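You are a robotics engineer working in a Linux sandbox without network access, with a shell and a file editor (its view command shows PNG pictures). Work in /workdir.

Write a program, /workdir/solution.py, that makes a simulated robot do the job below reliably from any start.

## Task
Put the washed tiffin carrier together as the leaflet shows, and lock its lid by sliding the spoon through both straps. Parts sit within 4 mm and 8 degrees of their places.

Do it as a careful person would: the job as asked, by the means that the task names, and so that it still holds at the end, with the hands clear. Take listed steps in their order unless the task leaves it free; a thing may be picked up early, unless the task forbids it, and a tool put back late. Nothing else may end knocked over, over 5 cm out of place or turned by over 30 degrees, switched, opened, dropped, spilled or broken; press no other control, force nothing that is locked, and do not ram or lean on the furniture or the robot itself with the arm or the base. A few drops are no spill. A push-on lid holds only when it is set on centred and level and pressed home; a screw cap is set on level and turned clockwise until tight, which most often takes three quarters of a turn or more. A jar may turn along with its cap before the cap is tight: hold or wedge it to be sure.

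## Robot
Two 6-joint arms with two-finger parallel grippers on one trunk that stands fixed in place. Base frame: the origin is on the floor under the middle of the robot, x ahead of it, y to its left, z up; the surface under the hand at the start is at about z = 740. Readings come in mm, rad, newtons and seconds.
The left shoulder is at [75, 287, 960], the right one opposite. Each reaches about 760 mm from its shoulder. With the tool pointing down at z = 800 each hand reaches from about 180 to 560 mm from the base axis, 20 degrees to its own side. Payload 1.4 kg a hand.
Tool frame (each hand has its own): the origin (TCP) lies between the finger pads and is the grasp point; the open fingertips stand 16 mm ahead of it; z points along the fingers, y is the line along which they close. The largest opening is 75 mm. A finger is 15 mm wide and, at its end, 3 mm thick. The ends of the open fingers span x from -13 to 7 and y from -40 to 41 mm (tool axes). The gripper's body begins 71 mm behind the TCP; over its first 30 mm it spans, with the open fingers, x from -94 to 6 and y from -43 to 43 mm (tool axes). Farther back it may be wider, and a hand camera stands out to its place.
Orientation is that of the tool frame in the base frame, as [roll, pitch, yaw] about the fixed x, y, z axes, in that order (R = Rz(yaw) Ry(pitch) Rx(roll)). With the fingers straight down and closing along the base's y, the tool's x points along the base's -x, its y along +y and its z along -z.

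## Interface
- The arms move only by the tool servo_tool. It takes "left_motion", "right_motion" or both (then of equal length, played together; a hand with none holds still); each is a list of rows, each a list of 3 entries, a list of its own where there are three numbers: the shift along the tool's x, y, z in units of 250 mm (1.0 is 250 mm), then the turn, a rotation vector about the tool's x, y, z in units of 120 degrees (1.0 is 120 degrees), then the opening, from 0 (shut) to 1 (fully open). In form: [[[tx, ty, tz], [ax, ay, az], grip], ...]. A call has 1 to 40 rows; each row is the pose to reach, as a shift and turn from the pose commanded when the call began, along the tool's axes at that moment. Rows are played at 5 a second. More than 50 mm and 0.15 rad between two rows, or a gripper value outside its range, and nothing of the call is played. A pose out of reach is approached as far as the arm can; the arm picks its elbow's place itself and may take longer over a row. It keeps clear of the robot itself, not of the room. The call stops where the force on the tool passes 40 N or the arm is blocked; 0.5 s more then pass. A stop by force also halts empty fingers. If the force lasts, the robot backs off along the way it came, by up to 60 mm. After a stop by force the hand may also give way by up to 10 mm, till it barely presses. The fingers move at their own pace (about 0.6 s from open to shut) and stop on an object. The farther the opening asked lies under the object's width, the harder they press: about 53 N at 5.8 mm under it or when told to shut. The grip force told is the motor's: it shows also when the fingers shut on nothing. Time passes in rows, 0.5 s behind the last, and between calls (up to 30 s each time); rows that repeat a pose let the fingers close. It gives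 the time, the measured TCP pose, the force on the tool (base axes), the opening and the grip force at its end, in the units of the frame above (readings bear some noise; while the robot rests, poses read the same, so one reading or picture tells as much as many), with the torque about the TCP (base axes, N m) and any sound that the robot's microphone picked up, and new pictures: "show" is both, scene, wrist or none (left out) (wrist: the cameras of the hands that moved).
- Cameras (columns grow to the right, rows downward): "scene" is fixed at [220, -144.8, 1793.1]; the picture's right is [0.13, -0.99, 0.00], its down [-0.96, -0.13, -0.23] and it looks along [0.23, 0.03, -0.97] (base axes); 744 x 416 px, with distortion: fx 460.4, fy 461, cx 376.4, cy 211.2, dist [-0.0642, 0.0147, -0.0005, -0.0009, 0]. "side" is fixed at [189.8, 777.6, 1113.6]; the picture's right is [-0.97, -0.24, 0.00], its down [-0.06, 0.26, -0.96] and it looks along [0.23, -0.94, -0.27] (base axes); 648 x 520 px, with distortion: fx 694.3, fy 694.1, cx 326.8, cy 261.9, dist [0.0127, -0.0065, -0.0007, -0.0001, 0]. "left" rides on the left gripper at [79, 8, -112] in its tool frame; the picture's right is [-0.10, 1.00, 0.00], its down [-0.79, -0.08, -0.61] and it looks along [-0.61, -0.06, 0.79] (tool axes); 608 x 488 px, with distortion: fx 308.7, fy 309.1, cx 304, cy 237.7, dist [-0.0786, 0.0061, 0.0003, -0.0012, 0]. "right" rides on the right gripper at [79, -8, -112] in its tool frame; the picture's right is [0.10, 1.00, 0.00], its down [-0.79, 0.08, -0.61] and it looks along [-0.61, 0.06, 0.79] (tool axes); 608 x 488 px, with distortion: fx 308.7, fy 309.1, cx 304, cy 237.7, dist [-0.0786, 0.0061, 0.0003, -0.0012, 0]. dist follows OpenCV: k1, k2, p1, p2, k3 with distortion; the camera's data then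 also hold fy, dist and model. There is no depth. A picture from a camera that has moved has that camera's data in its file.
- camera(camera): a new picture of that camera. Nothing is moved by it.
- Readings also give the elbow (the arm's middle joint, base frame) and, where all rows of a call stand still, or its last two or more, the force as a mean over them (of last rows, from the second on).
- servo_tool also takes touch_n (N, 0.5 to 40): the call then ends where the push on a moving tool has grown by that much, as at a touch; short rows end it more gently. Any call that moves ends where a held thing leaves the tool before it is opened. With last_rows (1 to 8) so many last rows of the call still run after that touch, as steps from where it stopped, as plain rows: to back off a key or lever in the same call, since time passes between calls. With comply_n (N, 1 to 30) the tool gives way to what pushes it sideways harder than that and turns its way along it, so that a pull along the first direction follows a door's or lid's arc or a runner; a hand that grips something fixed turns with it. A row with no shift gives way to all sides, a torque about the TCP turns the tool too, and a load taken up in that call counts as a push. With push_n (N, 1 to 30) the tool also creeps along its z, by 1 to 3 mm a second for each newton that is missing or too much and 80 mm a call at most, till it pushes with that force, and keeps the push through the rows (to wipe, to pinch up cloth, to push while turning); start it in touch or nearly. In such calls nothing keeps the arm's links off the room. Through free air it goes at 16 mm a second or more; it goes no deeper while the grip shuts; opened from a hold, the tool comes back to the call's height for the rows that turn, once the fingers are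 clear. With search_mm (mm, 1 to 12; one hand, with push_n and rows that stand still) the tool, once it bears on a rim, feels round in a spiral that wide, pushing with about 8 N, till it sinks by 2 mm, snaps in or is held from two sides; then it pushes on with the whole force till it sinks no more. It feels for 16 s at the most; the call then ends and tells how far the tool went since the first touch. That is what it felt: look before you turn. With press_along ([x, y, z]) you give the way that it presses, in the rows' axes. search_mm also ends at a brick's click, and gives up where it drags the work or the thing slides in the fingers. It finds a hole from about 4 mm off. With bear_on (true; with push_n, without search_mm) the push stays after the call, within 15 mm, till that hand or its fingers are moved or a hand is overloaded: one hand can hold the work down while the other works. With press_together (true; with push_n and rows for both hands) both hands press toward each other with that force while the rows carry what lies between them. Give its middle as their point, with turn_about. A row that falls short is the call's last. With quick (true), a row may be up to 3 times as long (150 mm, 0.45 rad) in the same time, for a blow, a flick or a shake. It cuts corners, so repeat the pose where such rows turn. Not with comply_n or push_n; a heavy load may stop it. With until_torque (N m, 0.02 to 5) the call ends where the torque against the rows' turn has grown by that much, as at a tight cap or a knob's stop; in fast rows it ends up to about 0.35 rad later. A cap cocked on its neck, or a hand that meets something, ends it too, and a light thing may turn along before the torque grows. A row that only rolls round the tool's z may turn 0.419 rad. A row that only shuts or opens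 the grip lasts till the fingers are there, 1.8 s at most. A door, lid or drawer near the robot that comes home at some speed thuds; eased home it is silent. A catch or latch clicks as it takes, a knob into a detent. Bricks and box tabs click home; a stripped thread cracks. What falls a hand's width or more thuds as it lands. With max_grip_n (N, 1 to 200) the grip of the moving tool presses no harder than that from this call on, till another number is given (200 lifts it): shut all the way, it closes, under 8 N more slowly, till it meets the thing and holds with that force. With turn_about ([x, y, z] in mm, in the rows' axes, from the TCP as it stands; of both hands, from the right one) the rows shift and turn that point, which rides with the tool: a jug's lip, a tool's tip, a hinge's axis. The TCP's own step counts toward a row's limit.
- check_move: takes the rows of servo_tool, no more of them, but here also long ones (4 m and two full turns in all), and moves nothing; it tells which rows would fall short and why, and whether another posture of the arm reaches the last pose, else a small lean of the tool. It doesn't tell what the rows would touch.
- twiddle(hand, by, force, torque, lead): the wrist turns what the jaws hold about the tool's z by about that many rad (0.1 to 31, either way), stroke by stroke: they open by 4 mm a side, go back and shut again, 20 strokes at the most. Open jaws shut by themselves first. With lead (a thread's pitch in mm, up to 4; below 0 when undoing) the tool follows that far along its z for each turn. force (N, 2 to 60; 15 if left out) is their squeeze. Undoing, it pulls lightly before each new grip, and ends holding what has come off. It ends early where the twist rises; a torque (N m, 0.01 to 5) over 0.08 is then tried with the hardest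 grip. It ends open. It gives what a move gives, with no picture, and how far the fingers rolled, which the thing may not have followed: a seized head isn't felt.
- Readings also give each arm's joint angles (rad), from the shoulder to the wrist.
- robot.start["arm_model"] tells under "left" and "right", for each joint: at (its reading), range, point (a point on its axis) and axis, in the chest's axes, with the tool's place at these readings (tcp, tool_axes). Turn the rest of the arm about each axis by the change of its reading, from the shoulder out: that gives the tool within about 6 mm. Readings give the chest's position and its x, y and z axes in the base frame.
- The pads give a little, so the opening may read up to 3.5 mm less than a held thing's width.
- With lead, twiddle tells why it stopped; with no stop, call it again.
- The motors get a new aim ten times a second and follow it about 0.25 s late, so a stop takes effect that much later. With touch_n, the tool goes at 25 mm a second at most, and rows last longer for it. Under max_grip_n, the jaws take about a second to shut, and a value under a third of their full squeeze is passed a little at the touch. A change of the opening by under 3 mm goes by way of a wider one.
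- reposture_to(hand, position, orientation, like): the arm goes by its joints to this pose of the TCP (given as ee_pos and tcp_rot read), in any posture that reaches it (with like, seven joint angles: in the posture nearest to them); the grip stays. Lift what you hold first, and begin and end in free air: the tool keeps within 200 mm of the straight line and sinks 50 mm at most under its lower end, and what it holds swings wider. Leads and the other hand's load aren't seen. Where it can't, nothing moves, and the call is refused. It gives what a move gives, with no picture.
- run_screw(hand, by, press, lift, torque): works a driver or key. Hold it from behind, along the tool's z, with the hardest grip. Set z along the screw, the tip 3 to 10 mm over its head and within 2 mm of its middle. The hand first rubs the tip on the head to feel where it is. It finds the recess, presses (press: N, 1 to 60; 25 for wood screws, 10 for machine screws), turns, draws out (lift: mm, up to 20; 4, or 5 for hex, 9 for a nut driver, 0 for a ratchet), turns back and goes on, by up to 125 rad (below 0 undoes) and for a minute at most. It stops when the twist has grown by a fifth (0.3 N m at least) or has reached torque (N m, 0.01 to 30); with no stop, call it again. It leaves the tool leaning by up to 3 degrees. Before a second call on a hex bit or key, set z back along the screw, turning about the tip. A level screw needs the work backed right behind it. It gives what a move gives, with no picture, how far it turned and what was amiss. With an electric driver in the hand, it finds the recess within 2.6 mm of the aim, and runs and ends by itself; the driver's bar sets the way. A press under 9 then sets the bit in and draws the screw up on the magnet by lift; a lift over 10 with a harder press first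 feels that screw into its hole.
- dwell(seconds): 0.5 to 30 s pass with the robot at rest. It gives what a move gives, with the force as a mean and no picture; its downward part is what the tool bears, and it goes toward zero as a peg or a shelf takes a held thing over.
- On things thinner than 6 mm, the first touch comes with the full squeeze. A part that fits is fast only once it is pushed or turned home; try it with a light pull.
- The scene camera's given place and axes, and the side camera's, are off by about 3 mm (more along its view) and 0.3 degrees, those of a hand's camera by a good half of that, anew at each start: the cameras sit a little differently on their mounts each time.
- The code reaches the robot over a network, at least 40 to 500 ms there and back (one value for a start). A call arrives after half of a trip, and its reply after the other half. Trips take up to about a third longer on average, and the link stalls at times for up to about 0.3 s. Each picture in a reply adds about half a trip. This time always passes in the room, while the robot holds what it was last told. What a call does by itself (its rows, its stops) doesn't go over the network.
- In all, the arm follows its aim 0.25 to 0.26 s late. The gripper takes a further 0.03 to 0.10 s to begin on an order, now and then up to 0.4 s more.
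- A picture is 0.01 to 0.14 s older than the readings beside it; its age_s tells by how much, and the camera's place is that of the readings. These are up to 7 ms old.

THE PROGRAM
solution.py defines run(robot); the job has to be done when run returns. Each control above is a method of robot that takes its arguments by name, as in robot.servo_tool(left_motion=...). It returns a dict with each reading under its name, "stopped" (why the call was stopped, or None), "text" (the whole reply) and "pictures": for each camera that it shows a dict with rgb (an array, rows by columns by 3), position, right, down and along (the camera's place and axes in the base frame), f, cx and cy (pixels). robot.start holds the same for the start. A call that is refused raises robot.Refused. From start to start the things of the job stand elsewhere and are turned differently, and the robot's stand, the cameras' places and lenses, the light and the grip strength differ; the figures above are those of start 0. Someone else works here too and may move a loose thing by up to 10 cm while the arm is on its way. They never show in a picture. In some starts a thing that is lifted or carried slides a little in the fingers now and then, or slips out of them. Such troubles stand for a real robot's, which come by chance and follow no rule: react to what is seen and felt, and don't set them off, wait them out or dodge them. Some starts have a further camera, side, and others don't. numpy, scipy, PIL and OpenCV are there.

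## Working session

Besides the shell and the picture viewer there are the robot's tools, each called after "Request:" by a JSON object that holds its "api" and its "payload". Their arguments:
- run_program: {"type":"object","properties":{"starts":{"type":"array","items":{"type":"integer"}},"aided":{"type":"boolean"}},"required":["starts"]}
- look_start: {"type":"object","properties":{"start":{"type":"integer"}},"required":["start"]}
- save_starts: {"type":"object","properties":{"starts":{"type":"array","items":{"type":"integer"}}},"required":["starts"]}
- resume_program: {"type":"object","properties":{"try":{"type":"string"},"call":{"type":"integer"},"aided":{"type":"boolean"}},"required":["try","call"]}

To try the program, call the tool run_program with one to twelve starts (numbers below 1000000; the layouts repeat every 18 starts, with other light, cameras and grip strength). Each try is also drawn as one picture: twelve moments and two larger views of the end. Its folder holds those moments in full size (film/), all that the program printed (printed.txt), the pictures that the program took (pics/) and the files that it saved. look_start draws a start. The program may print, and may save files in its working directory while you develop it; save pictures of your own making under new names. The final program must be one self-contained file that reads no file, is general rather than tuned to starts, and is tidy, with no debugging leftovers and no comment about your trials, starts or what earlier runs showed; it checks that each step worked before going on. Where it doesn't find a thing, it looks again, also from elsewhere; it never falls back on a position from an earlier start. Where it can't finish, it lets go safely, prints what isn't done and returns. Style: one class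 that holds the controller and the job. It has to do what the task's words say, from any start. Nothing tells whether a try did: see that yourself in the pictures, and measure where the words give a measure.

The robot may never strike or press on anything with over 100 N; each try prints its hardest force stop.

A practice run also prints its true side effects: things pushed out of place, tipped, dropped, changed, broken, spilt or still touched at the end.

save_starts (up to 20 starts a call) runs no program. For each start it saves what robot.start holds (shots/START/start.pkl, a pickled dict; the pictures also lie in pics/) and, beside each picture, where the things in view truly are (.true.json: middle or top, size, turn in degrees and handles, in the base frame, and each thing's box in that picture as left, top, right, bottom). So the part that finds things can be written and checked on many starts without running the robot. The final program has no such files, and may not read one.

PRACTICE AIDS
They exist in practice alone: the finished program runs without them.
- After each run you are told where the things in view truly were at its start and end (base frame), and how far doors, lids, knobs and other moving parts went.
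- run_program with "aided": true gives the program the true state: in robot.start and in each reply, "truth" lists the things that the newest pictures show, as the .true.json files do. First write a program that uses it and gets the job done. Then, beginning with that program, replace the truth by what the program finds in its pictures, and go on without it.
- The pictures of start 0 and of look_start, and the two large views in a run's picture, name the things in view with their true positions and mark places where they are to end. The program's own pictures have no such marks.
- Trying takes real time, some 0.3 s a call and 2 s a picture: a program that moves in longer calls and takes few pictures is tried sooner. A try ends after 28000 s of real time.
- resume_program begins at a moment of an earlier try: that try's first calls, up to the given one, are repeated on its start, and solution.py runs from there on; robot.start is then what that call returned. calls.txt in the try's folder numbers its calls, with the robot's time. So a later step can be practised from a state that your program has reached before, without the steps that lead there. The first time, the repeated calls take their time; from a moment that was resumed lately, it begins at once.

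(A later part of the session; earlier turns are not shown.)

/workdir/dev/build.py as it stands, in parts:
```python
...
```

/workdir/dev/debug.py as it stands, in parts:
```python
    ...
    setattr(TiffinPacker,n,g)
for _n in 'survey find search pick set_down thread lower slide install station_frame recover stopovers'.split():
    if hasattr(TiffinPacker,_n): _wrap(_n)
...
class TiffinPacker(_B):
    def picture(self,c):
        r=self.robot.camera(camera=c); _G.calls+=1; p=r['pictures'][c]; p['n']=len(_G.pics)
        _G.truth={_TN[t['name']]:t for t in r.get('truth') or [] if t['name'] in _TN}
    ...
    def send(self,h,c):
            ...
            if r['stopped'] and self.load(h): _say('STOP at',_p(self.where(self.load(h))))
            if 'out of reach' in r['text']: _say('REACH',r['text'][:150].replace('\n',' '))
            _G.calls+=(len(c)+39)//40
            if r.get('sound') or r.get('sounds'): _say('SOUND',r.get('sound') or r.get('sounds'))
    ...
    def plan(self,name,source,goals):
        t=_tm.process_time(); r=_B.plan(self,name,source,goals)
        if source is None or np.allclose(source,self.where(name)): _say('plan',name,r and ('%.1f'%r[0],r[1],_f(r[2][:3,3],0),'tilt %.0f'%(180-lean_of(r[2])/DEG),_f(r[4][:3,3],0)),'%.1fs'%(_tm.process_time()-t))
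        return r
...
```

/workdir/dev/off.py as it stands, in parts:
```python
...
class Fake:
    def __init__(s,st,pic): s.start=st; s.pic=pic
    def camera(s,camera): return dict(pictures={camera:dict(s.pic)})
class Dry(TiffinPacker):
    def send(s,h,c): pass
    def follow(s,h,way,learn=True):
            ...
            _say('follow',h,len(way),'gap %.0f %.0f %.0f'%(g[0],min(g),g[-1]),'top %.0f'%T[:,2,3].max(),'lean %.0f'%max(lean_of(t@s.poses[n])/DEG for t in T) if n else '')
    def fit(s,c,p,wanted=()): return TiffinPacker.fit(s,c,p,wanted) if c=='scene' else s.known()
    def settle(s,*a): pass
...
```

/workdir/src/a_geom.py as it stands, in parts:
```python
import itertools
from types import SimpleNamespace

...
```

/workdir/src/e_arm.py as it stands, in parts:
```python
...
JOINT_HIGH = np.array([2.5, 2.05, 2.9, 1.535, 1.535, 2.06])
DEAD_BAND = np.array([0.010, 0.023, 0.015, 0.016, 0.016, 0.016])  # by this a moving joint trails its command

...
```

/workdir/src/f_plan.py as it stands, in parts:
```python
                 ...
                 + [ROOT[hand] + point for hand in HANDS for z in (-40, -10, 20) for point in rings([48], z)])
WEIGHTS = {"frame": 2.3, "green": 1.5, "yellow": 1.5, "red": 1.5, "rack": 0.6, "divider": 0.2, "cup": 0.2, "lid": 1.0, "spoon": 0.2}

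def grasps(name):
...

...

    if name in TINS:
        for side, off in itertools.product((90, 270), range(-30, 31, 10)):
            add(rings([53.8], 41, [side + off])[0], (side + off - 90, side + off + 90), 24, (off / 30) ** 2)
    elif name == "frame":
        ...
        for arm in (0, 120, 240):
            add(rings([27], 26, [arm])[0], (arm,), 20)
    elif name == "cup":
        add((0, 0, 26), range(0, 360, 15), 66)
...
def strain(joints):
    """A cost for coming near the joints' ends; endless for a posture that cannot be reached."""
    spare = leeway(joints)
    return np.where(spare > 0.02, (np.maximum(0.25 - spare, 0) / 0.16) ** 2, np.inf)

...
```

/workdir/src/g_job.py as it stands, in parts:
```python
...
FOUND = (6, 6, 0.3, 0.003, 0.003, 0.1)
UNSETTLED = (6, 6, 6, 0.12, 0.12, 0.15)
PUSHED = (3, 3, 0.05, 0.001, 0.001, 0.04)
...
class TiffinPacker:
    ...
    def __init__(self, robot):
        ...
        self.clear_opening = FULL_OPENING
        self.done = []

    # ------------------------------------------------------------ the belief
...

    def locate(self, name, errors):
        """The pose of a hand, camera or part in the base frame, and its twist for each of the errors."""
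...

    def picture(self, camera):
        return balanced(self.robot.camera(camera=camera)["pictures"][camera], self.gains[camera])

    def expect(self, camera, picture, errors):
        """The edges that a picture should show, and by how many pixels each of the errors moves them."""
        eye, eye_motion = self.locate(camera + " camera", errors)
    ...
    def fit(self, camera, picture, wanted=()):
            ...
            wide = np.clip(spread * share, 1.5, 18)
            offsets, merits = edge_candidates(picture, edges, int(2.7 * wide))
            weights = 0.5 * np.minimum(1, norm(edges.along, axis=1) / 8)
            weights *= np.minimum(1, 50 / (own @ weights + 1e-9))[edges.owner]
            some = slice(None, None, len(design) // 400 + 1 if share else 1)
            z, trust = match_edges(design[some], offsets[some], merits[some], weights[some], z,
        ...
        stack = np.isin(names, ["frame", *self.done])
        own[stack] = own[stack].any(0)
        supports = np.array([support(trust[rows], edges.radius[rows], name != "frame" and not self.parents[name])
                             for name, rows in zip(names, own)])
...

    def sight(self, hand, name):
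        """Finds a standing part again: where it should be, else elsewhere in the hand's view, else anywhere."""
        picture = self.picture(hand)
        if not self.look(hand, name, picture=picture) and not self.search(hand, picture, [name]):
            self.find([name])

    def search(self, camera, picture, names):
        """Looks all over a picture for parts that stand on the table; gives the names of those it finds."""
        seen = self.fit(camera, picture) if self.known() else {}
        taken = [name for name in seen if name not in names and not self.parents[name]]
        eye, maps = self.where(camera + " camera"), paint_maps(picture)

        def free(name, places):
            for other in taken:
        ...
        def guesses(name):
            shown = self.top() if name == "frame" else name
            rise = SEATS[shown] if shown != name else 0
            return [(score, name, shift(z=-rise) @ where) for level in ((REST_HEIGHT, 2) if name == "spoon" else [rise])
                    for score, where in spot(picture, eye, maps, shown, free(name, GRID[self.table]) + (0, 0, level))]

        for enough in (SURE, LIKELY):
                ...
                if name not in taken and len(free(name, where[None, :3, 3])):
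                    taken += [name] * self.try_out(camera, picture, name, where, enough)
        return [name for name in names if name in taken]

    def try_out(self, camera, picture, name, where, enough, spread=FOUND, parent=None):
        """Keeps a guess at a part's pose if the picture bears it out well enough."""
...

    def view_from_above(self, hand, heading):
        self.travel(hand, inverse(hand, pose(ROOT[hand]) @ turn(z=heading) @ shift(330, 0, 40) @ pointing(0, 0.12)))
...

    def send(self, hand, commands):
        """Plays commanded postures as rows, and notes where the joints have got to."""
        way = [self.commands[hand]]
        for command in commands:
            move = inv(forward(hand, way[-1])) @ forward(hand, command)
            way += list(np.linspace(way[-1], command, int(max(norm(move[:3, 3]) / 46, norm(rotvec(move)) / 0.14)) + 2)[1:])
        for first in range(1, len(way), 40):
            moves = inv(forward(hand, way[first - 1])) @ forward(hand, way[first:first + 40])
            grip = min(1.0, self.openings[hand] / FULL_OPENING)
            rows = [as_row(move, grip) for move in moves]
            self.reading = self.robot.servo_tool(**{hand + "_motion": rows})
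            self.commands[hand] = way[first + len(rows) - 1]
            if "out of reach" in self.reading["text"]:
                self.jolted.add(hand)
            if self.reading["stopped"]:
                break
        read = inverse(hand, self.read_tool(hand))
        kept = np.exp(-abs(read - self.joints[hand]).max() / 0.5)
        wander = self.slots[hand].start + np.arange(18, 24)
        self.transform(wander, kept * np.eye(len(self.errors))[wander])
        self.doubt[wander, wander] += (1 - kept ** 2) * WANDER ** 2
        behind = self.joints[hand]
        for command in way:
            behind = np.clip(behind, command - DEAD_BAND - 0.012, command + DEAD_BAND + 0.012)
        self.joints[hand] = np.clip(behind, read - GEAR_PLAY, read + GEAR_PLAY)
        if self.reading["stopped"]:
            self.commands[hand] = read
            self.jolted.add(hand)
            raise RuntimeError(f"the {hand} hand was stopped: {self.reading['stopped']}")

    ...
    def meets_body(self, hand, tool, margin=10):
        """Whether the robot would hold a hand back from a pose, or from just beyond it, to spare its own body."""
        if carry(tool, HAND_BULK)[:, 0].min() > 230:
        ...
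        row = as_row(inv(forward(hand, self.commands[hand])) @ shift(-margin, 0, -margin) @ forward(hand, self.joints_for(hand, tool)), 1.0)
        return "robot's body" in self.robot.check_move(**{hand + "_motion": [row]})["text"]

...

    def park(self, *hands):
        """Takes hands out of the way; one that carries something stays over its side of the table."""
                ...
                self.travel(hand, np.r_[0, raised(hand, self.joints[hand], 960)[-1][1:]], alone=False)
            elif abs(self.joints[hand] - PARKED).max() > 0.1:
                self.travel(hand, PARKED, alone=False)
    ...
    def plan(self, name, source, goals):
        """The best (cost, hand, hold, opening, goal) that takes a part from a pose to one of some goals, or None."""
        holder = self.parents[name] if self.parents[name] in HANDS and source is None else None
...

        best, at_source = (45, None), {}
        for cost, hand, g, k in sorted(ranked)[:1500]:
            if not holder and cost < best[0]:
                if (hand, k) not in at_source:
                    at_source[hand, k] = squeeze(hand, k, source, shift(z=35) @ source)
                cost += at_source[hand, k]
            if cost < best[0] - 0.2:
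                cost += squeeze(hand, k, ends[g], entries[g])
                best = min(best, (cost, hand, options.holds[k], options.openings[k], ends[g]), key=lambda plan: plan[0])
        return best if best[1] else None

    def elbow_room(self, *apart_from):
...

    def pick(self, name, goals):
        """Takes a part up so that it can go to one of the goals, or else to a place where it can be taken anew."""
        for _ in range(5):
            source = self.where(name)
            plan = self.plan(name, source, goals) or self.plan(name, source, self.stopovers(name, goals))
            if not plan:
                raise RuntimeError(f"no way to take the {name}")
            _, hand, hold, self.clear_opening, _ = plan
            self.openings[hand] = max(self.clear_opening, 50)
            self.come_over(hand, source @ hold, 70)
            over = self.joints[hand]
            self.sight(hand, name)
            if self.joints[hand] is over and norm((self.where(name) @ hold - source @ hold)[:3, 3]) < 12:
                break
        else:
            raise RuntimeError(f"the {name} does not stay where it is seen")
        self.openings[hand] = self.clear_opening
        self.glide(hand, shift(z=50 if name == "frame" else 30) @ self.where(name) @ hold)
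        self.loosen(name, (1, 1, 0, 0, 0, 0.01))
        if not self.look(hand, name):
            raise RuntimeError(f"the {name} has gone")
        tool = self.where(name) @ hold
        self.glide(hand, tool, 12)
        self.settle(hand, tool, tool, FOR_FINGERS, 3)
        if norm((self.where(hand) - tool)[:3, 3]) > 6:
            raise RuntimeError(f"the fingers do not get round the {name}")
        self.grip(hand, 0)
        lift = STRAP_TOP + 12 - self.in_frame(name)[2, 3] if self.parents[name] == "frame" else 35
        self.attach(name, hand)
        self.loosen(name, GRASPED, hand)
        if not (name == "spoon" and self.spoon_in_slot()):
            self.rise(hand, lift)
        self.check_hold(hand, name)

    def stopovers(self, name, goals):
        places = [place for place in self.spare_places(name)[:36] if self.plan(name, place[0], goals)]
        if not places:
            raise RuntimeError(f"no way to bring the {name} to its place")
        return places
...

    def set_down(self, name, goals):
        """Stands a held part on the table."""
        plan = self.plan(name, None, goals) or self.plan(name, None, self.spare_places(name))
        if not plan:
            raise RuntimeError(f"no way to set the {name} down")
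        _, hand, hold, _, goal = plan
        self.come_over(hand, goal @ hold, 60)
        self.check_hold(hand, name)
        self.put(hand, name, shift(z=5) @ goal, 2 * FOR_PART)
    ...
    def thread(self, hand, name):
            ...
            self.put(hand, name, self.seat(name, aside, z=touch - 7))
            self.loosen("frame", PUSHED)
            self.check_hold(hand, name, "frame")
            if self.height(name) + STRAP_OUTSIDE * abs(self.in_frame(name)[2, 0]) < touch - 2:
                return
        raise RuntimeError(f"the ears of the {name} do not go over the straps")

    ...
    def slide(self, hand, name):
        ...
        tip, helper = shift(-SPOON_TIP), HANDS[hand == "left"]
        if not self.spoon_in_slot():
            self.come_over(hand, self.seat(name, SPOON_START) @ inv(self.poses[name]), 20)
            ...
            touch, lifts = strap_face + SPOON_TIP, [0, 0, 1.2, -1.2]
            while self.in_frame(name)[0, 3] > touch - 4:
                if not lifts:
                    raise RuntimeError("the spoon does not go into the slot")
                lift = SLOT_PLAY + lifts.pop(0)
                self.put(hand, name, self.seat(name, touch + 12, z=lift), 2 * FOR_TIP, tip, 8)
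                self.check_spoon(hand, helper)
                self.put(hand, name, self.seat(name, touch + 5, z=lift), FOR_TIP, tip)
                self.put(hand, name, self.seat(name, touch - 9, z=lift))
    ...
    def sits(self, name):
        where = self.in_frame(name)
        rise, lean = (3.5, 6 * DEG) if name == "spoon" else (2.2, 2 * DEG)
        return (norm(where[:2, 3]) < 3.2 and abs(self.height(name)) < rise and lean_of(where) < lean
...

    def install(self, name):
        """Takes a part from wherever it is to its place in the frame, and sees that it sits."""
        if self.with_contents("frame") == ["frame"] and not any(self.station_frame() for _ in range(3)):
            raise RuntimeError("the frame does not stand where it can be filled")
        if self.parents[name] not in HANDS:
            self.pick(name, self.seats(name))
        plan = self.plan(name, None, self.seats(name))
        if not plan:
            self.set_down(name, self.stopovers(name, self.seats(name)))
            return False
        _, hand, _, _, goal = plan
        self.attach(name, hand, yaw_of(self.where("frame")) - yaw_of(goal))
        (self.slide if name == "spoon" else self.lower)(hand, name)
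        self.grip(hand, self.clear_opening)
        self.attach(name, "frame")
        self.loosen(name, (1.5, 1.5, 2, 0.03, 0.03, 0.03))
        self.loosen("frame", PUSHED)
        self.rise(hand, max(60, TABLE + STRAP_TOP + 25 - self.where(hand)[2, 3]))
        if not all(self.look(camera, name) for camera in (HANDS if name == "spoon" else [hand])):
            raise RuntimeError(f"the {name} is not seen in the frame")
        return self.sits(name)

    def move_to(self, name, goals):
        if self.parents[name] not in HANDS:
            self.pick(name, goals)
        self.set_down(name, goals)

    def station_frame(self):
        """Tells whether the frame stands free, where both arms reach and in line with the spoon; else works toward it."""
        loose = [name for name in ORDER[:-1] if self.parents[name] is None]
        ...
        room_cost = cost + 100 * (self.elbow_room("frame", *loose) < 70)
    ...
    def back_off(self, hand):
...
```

```bash
cd /workdir && cp -r src /tmp/src_v1 && cat > /tmp/e.py <<'EOF'
exec(open('/workdir/dev/ed.py').read())
rep('''WEIGHTS = {"frame": 2.3, "green": 1.5, "yellow": 1.5, "red": 1.5, "rack": 0.6, "divider": 0.2, "cup": 0.2, "lid": 1.0, "spoon": 0.2}''',
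'''WEIGHTS = dict(zip(("frame", *ORDER), (2.7, 1.1, 0.5, 1.1, 0.2, 1.1, 0.1, 0.9, 0.2)))  # N''')
rep("[0.010, 0.023, 0.015, 0.016, 0.016, 0.016]","[0.010, 0.022, 0.018, 0.016, 0.015, 0.015]")
# --- readings
redef('picture','''
    def picture(self, camera):
        self.note(self.robot.camera(camera=camera))
        return balanced(self.reading["pictures"][camera], self.gains[camera])
''')
rep('''    def locate(self, name, errors):''','''    def note(self, reading):
        """Takes in where the joints have got to; even those of a resting arm creep."""
        self.reading = reading
        for hand in HANDS:
            read = inverse(hand, self.read_tool(hand))
            self.joints[hand] = np.clip(self.joints[hand], read - GEAR_PLAY, read + GEAR_PLAY)

    def locate(self, name, errors):''')
redef('send','''
    def send(self, hand, commands):
        """Plays commanded postures as rows."""
        way, before = [self.commands[hand]], self.joints[hand]
        for command in commands:
            move = inv(forward(hand, way[-1])) @ forward(hand, command)
            count = int(max(norm(move[:3, 3]) / 46, norm(rotvec(move)) / 0.14)) + 1
            way += list(np.linspace(way[-1], command, count + 1)[1:])
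        grip, trouble = min(1.0, self.openings[hand] / FULL_OPENING), None
        while len(way) > 1 and not trouble:
            rows = [as_row(move, grip) for move in inv(forward(hand, way[0])) @ forward(hand, way[1:41])]
            for command in way[1:41]:
                self.joints[hand] = np.clip(self.joints[hand], command - DEAD_BAND - 0.012, command + DEAD_BAND + 0.012)
            self.note(self.robot.servo_tool(**{hand + "_motion": rows}))
            way = way[len(rows):]
            self.commands[hand], trouble = way[0], self.reading["stopped"]
            if "out of reach" in self.reading["text"]:
                self.jolted.add(hand)
                if (abs(way[0] - self.joints[hand]) > DEAD_BAND + 0.035).any():
                    trouble = trouble or "the robot is in its own way"
        kept = np.exp(-abs(self.joints[hand] - before).max() / 0.5)
        wander = self.slots[hand].start + np.arange(18, 24)
        self.transform(wander, kept * np.eye(len(self.errors))[wander])
        self.doubt[wander, wander] += (1 - kept ** 2) * WANDER ** 2
        if trouble:
            self.commands[hand] = self.joints[hand]
            self.jolted.add(hand)
            raise RuntimeError(f"the {hand} hand did not get there: {trouble}")
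''')
rep('''        """Whether the robot would hold a hand back from a pose, or from just beyond it, to spare its own body."""''',
'''        """Whether the robot would hold a hand back from a pose, or from just beyond it, to spare itself."""''')
rep('''"robot's body" in self.robot''','''"would meet" in self.robot''')
rep('''    return np.where(spare > 0.02, (np.maximum(0.25 - spare, 0) / 0.16) ** 2, np.inf)''',
'''    cost = (np.maximum(0.25 - spare, 0) / 0.16) ** 2 + (np.maximum(1.05 - joints[..., 2], 0) / 0.22) ** 2
    return np.where(spare > 0.02, cost, np.inf)''')
rep("A cost for coming near the joints' ends;","A cost for coming near the joints' ends or for stretching out;")
# --- vision
rep('''            offsets, merits = edge_candidates(picture, edges, int(2.7 * wide))
''','''            offsets, merits = edge_candidates(picture, edges, int(2.7 * wide))
            blur = np.hypot(0.9, 0.3 * norm(edges.pull, axis=1, keepdims=True))
            design, offsets = design / blur, offsets / blur
''')
rep('''        own[stack] = own[stack].any(0)
''','''        own[stack] = own[stack].any(0) & (edges.radius > 53 * bool(self.done))
''')
redef('sight','''
    def sight(self, hand, name):
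        """Finds a standing part again, and tells whether the hand's camera did so without any arm moving."""
        picture = self.picture(hand)
        if self.look(hand, name, picture=picture) or self.search(hand, picture, [name]):
            return True
        self.find([name])
        return False
''')
rep('''            rise = SEATS[shown] if shown != name else 0
            return [(score, name, shift(z=-rise) @ where) for level in ((REST_HEIGHT, 2) if name == "spoon" else [rise])
                    for score, where in spot(picture, eye, maps, shown, free(name, GRID[self.table]) + (0, 0, level))]
''','''            rise = SEATS[shown] if shown != name else 0
            places = free(name, GRID[self.table]) + (0, 0, spoon_level if name == "spoon" else rise)
            return [(score, name, shift(z=-rise) @ where) for score, where in spot(picture, eye, maps, shown, places)]
''')
rep('''        eye, maps = self.where(camera + " camera"), paint_maps(picture)
''','''        eye, maps = self.where(camera + " camera"), paint_maps(picture)
        spoon_level, spoon_spread = (REST_HEIGHT / 2, ON_OR_OFF_REST) if "spoon" in self.poses else (REST_HEIGHT, FOUND)
''')
rep('''                    taken += [name] * self.try_out(camera, picture, name, where, enough)
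''','''                    if self.try_out(camera, picture, name, where, spoon_spread if name == "spoon" else FOUND, enough):
                        taken.append(name)
''')
rep("def try_out(self, camera, picture, name, where, enough, spread=FOUND, parent=None):","def try_out(self, camera, picture, name, where, spread, enough, parent=None):")
rep("UNSETTLED = (","ON_OR_OFF_REST = (8, 8, 7, 0.05, 0.03, 0.1)\nRELEASED = (1.5, 1.5, 1, 0.015, 0.015, 0.03)\nUNSETTLED = (")
rep('''    def view_from_above(self, hand, heading):''','''    def view_of(self, hand, name):
        """Brings a hand's camera to where it looks steeply down on a part, as near as the arm reaches."""
        x, y, z = self.where(name)[:3, 3] - ROOT[hand]
        reach, level = np.clip(np.hypot(x, y) - 75, 260, 430), max(z + 70, TABLE + STRAP_TOP + 40 - ROOT[hand][2])
        self.travel(hand, inverse(hand, pose(ROOT[hand]) @ turn(z=np.arctan2(y, x)) @ shift(reach, 0, level) @ pointing(0, 0.15)))

    def view_from_above(self, hand, heading):''')
rep('''            add(rings([27], 26, [arm])[0], (arm,), 20)
''','''            add(rings([27], 26, [arm])[0], (arm,), 20, best=16)
            add(rings([33], 26, [arm])[0], (arm + 180,), 20, 2, best=16)
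''')
rep("range(-30, 31, 10)):\n            add(","range(-60, 61, 10)):\n            add(")
# --- planning
rep('''        """The best (cost, hand, hold, opening, goal) that takes a part from a pose to one of some goals, or None."""''',
'''        """The best hand and hold to take a part from a pose, or as it is held, to one of some goals; or None."""''')
rep('''        best, at_source = (45, None), {}
        for cost, hand, g, k in sorted(ranked)[:1500]:
            if not holder and cost < best[0]:
                if (hand, k) not in at_source:
                    at_source[hand, k] = squeeze(hand, k, source, shift(z=35) @ source)
                cost += at_source[hand, k]
            if cost < best[0] - 0.2:
                cost += squeeze(hand, k, ends[g], entries[g])
                best = min(best, (cost, hand, options.holds[k], options.openings[k], ends[g]), key=lambda plan: plan[0])
        return best if best[1] else None
''','''        @functools.cache
        def at_source(hand, k):
            again = sum(norm((tool - source @ options.holds[k]) * (50, 50, 50, 1)) < 30 for tool in self.tried)
            return squeeze(hand, k, source, shift(z=35) @ source) + 1.5 * again

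        best, least = None, 45
        for cost, hand, g, k in sorted(ranked)[:3000]:
            if not holder and cost < least:
                cost += at_source(hand, k)
            if cost < least:
                cost += squeeze(hand, k, ends[g], entries[g])
            if cost < least:
                best = SimpleNamespace(cost=cost, hand=hand, hold=options.holds[k], opening=options.openings[k],
                                       goal=ends[g], index=g)
                least = cost - 0.2
        return best

    def route(self, name, goals):
        """A plan to one of the goals or, if that is much easier, to a place where the part can be taken anew."""
        source = None if self.parents[name] in HANDS else self.where(name)
        plan = self.plan(name, source, goals)
        if not plan or (plan.cost > 7 and not self.locks(name)):
            onward = [(place, self.plan(name, place[0], goals)) for place in self.spare_places(name)[:36]]
            stopovers = [(goal, entry, cost + plan.cost + 5) for (goal, entry, cost), plan in onward if plan]
            plan = self.plan(name, source, goals + stopovers)
        if not plan:
            raise RuntimeError(f"no way to bring the {name} to its place")
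        plan.direct = plan.index < len(goals)
        return plan
''')
rep("import itertools\n","import functools\nimport itertools\n")
rep("        self.done = []\n","        self.done, self.tried = [], []\n")
redef('stopovers','')
redef('pick','''
    def pick(self, name, goals):
        """Takes a part up with a hold that suits one of the goals."""
        for _ in range(5):
            plan, source = self.route(name, goals), self.where(name)
            hand, hold, self.clear_opening = plan.hand, plan.hold, plan.opening
            self.openings[hand] = max(plan.opening, 50)
            self.tried.append(source @ hold)
            self.come_over(hand, source @ hold, 70)
            if self.sight(hand, name) and norm((self.where(name) @ hold - source @ hold)[:3, 3] * (1, 1, 3)) < 12:
                break
        else:
            raise RuntimeError(f"the {name} does not stay where it is seen")
        self.openings[hand] = plan.opening
        self.glide(hand, shift(z=50 if name == "frame" else 30) @ self.where(name) @ hold)
        self.loosen(name, (1, 1, 0, 0, 0, 0.01))
        if not self.look(hand, name):
            raise RuntimeError(f"the {name} has gone")
        tool = self.where(name) @ hold
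        if norm((tool - self.where(hand))[:2, 3]) > 6:
            self.glide(hand, shift(z=self.where(hand)[2, 3] - tool[2, 3]) @ tool)
        self.glide(hand, tool, 12)
        self.settle(hand, tool, tool, FOR_FINGERS, 4)
        if norm((self.where(hand) - tool)[:3, 3]) > 6:
            raise RuntimeError(f"the fingers do not get round the {name}")
        self.grip(hand, 0)
        if self.is_empty(hand):
            raise RuntimeError(f"the fingers have missed the {name}")
        lift = STRAP_TOP + 12 - self.in_frame(name)[2, 3] if self.parents[name] == "frame" else 35
        self.attach(name, hand)
        self.loosen(name, GRASPED, hand)
        if not self.locks(name):
            self.rise(hand, lift)
        self.check_hold(hand, name)

    def is_empty(self, hand):
        return self.reading[hand + "_grip_width"] < 1
''')
rep('''        plan = self.plan(name, None, goals) or self.plan(name, None, self.spare_places(name))
        if not plan:
            raise RuntimeError(f"no way to set the {name} down")
        _, hand, hold, _, goal = plan
        self.come_over(hand, goal @ hold, 60)
''','''        hand, goal = plan.hand, plan.goal
        self.come_over(hand, goal @ plan.hold, 60)
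''')
rep("def set_down(self, name, goals):","def set_down(self, name, plan):")
rep("        self.set_down(name, goals)\n","        self.set_down(name, self.route(name, goals))\n")
rep('''                self.loosen("frame", PUSHED)
                self.check_hold(hand, name, "frame")
                self.put(hand, name, self.seat(name, z=height), FOR_PART)
''','''                self.loosen("frame", PUSHED)
                self.loosen(name, SLID, hand)
                self.fit(hand, self.picture(hand))
                self.put(hand, name, self.seat(name, z=height), FOR_PART)
''')
redef('spoon_in_slot','''
    def locks(self, name):
        """Whether a part is the spoon, and so near a slot that it may only be moved along itself."""
        x, y, _ = self.in_frame(name)[:3, 3]
        return name == "spoon" and abs(x) < SPOON_START - 10 and abs(y) < 25 and abs(self.height(name)) < 15

    def through(self, strap_face):
        """Whether the spoon's tip has passed a strap, and that by its slot."""
        x, y, z = carry(inv(self.in_frame("spoon")), (strap_face, 0, SEATS["spoon"] + SLOT_PLAY))
        return x > 4 - SPOON_TIP and abs(y) < 6 and abs(z) < 6
''')
rep("if not self.spoon_in_slot():","if not self.locks(name):")
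rep('if name == "spoon" and self.spoon_in_slot():','if self.locks(name):')
rep("while self.in_frame(name)[0, 3] > touch - 4:","while not self.through(strap_face):")
rep('''                lift = SLOT_PLAY + lifts.pop(0)
''','''                lift = SLOT_PLAY + lifts.pop(0)
                if self.in_frame(name)[0, 3] < touch + 3:
                    self.put(hand, name, self.where(name) @ shift(touch + 12 - self.in_frame(name)[0, 3]))
''')
rep('lost = name if self.reading[hand + "_grip_width"] < 1 else None','lost = name if self.is_empty(hand) else None')
redef('install','''
    def install(self, name):
        """Takes a part from wherever it is to its place in the frame, and tells whether it sits there."""
        if self.with_contents("frame") == ["frame"] and not any(self.station_frame() for _ in range(4)):
            raise RuntimeError("the frame does not stand where it can be filled")
        if self.parents[name] == "frame" and self.inspect(name):
            return True
        if self.parents[name] not in HANDS:
            self.pick(name, self.seats(name))
        plan = self.route(name, self.seats(name))
        if not plan.direct:
            self.set_down(name, plan)
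            return False
        hand = plan.hand
        self.attach(name, hand, yaw_of(self.where("frame")) - yaw_of(plan.goal))
        (self.slide if name == "spoon" else self.lower)(hand, name)
        self.grip(hand, self.clear_opening)
        self.attach(name, "frame")
        self.loosen(name, RELEASED)
        self.loosen("frame", PUSHED)
        self.rise(hand, max(60, TABLE + STRAP_TOP + 25 - self.where(hand)[2, 3]))
        return all(self.look(camera, name) for camera in (HANDS if name == "spoon" else [hand])) and self.sits(name)

    def inspect(self, name):
        """Takes a second look, from both sides, at a part in the frame that did not seem to sit."""
        seen = False
        self.loosen(name, 2 * np.array(RELEASED))
        for hand in HANDS:
            self.view_of(hand, name)
            seen |= self.look(hand, name)
        if not seen:
            self.attach(name, None)
            raise RuntimeError(f"the {name} is not seen in the frame")
        return self.sits(name)
''')
rep("else (2.2, 2 * DEG)","else (2.4, 2.5 * DEG)")
redef('insist','''
    def insist(self, name):
        """Works at one part till it sits."""
        troubles = []
        for _ in range(8):
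            try:
                if troubles and troubles[-1]:
                    self.recover()
                if troubles[-2:] == [True, True] and self.parents[name] in HANDS:
                    self.move_to(name, self.spare_places(name))
                if self.install(name):
                    return
                troubles.append(False)
            except (RuntimeError, self.robot.Refused) as trouble:
                print(f"Trying again: {trouble}.")
                troubles.append(True)
        raise RuntimeError(f"the {name} could not be put in its place")

    def let_go(self):
        """Sets down whatever the hands still hold, and takes them out of the way."""
        for hand in HANDS:
            with contextlib.suppress(RuntimeError, self.robot.Refused):
                if not self.is_parked(hand):
                    self.back_off(hand)
                if name := self.load(hand):
                    self.move_to(name, self.spare_places(name))
                self.park(hand)
''')
rep("import functools\n","import contextlib\nimport functools\n")
rep("elif abs(self.joints[hand] - PARKED).max() > 0.1:","elif not self.is_parked(hand):")
rep("if abs(self.joints[hand] - PARKED).max() > 0.1:","if not self.is_parked(hand):")
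rep("    def park(self, *hands):","    def is_parked(self, hand):\n        return abs(self.joints[hand] - PARKED).max() < 0.1\n\n    def park(self, *hands):")
rep("self.insist(self.install, name)","self.insist(name)")
rep('''        except RuntimeError as trouble:
            print(f"Stopped''','''        except (RuntimeError, self.robot.Refused) as trouble:
            self.let_go()
            print(f"Stopped''')
# --- debug
rep("r=self.robot.camera(camera=c); _G.calls+=1;","r=self.robot.camera(camera=c); self.note(r); _G.calls+=1;")
rep("""r and ('%.1f'%r[0],r[1],_f(r[2][:3,3],0),'tilt %.0f'%(180-lean_of(r[2])/DEG),_f(r[4][:3,3],0))""","""*(('%.1f'%r.cost,r.hand,_f(r.hold[:3,3],0),'tilt %.0f'%(180-lean_of(r.hold)/DEG),_f(r.goal[:3,3],0)) if r else [None])""")
rep("_say('REACH',r['text'][:150].replace('\\n',' '))","_say('REACH',[l[:220] for l in r['text'].split('\\n') if 'out of reach' in l])")
rep("recover stopovers'","recover inspect'")
EOF
python3 /tmp/e.py; python3 dev/build.py; sed -i 's/return dict(pictures={camera:dict(s.pic)})/return {**s.start,"pictures":{camera:dict(s.pic)}}/; s/    def send(s,h,c): pass/    def send(s,h,c): pass\n    def note(s,r): s.reading=r/; s/else s.known()/else dict.fromkeys(s.known(),1)/' dev/off.py; python3 dev/off.py 0 4; grep -c "!!" /tmp/off/log.txt
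```

```text
1667 lines
0 ['green', 'rack', 'yellow', 'divider', 'red', 'cup', 'lid', 'spoon'] 12
4 ['green', 'rack', 'yellow', 'divider', 'red', 'cup', 'lid', 'spoon'] 12
0
```

```bash
cd /workdir && ls && wc -l src/*.py dev/*.py && cat dev/build.py && ls runs | tail -20
```

```text
dev
pics
runs
shots
solution.py
src
start0
v
    77 src/a_geom.py
    53 src/b_mesh.py
    43 src/c1_shapes.py
    16 src/c2_hand.py
    18 src/c3_paint.py
   163 src/d1_vision.py
   101 src/d2_finder.py
    68 src/e_arm.py
    75 src/e_bent.py
   121 src/f_plan.py
   838 src/g_job.py
    13 dev/an1.py
    56 dev/ba.py
    30 dev/base0.py
    77 dev/base1.py
   118 dev/base2.py
     8 dev/build.py
    35 dev/colours.py
    94 dev/debug.py
    13 dev/ed.py
    20 dev/fd.py
    17 dev/ft.py
    43 dev/lib.py
    11 dev/mont.py
    24 dev/off.py
    14 dev/ov.py
    26 dev/rl.py
     6 dev/sends.py
    19 dev/shapes.py
     9 dev/t1.py
    29 dev/t2.py
     7 dev/t3.py
    19 dev/t4.py
    25 dev/t5.py
    13 dev/t6.py
    12 dev/t7.py
    14 dev/t8.py
    19 dev/t9.py
  2344 total
import glob,sys,pickle
s=''.join(open(f).read() for f in sorted(glob.glob('/workdir/src/*.py')))
if 'final' not in sys.argv: s+=open('/workdir/dev/debug.py').read()
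if 'resume' in sys.argv:
    d=glob.glob(f'/workdir/runs/{sys.argv[2]}*')[0]; n=int(sys.argv[3])
    s+='RESUME=%r\n'%pickle.dumps(pickle.load(open(d+'/look%03d.pkl'%n,'rb'))[2])
    print(d.split('/')[-1],'call',[l for l in open(d+'/calls.txt') if 'camera' in l][n].strip())
open('/workdir/solution.py','w').write(s); compile(s,'solution.py','exec'); print(len(s.splitlines()),'lines')
008_start0
009_start0
010_start0
011_start0
012_start0
013_start0
014_start0
014_start1
014_start2
014_start3
014_start4
014_start5
017_start10
017_start11
017_start12
017_start13
017_start6
017_start7
017_start8
017_start9
```

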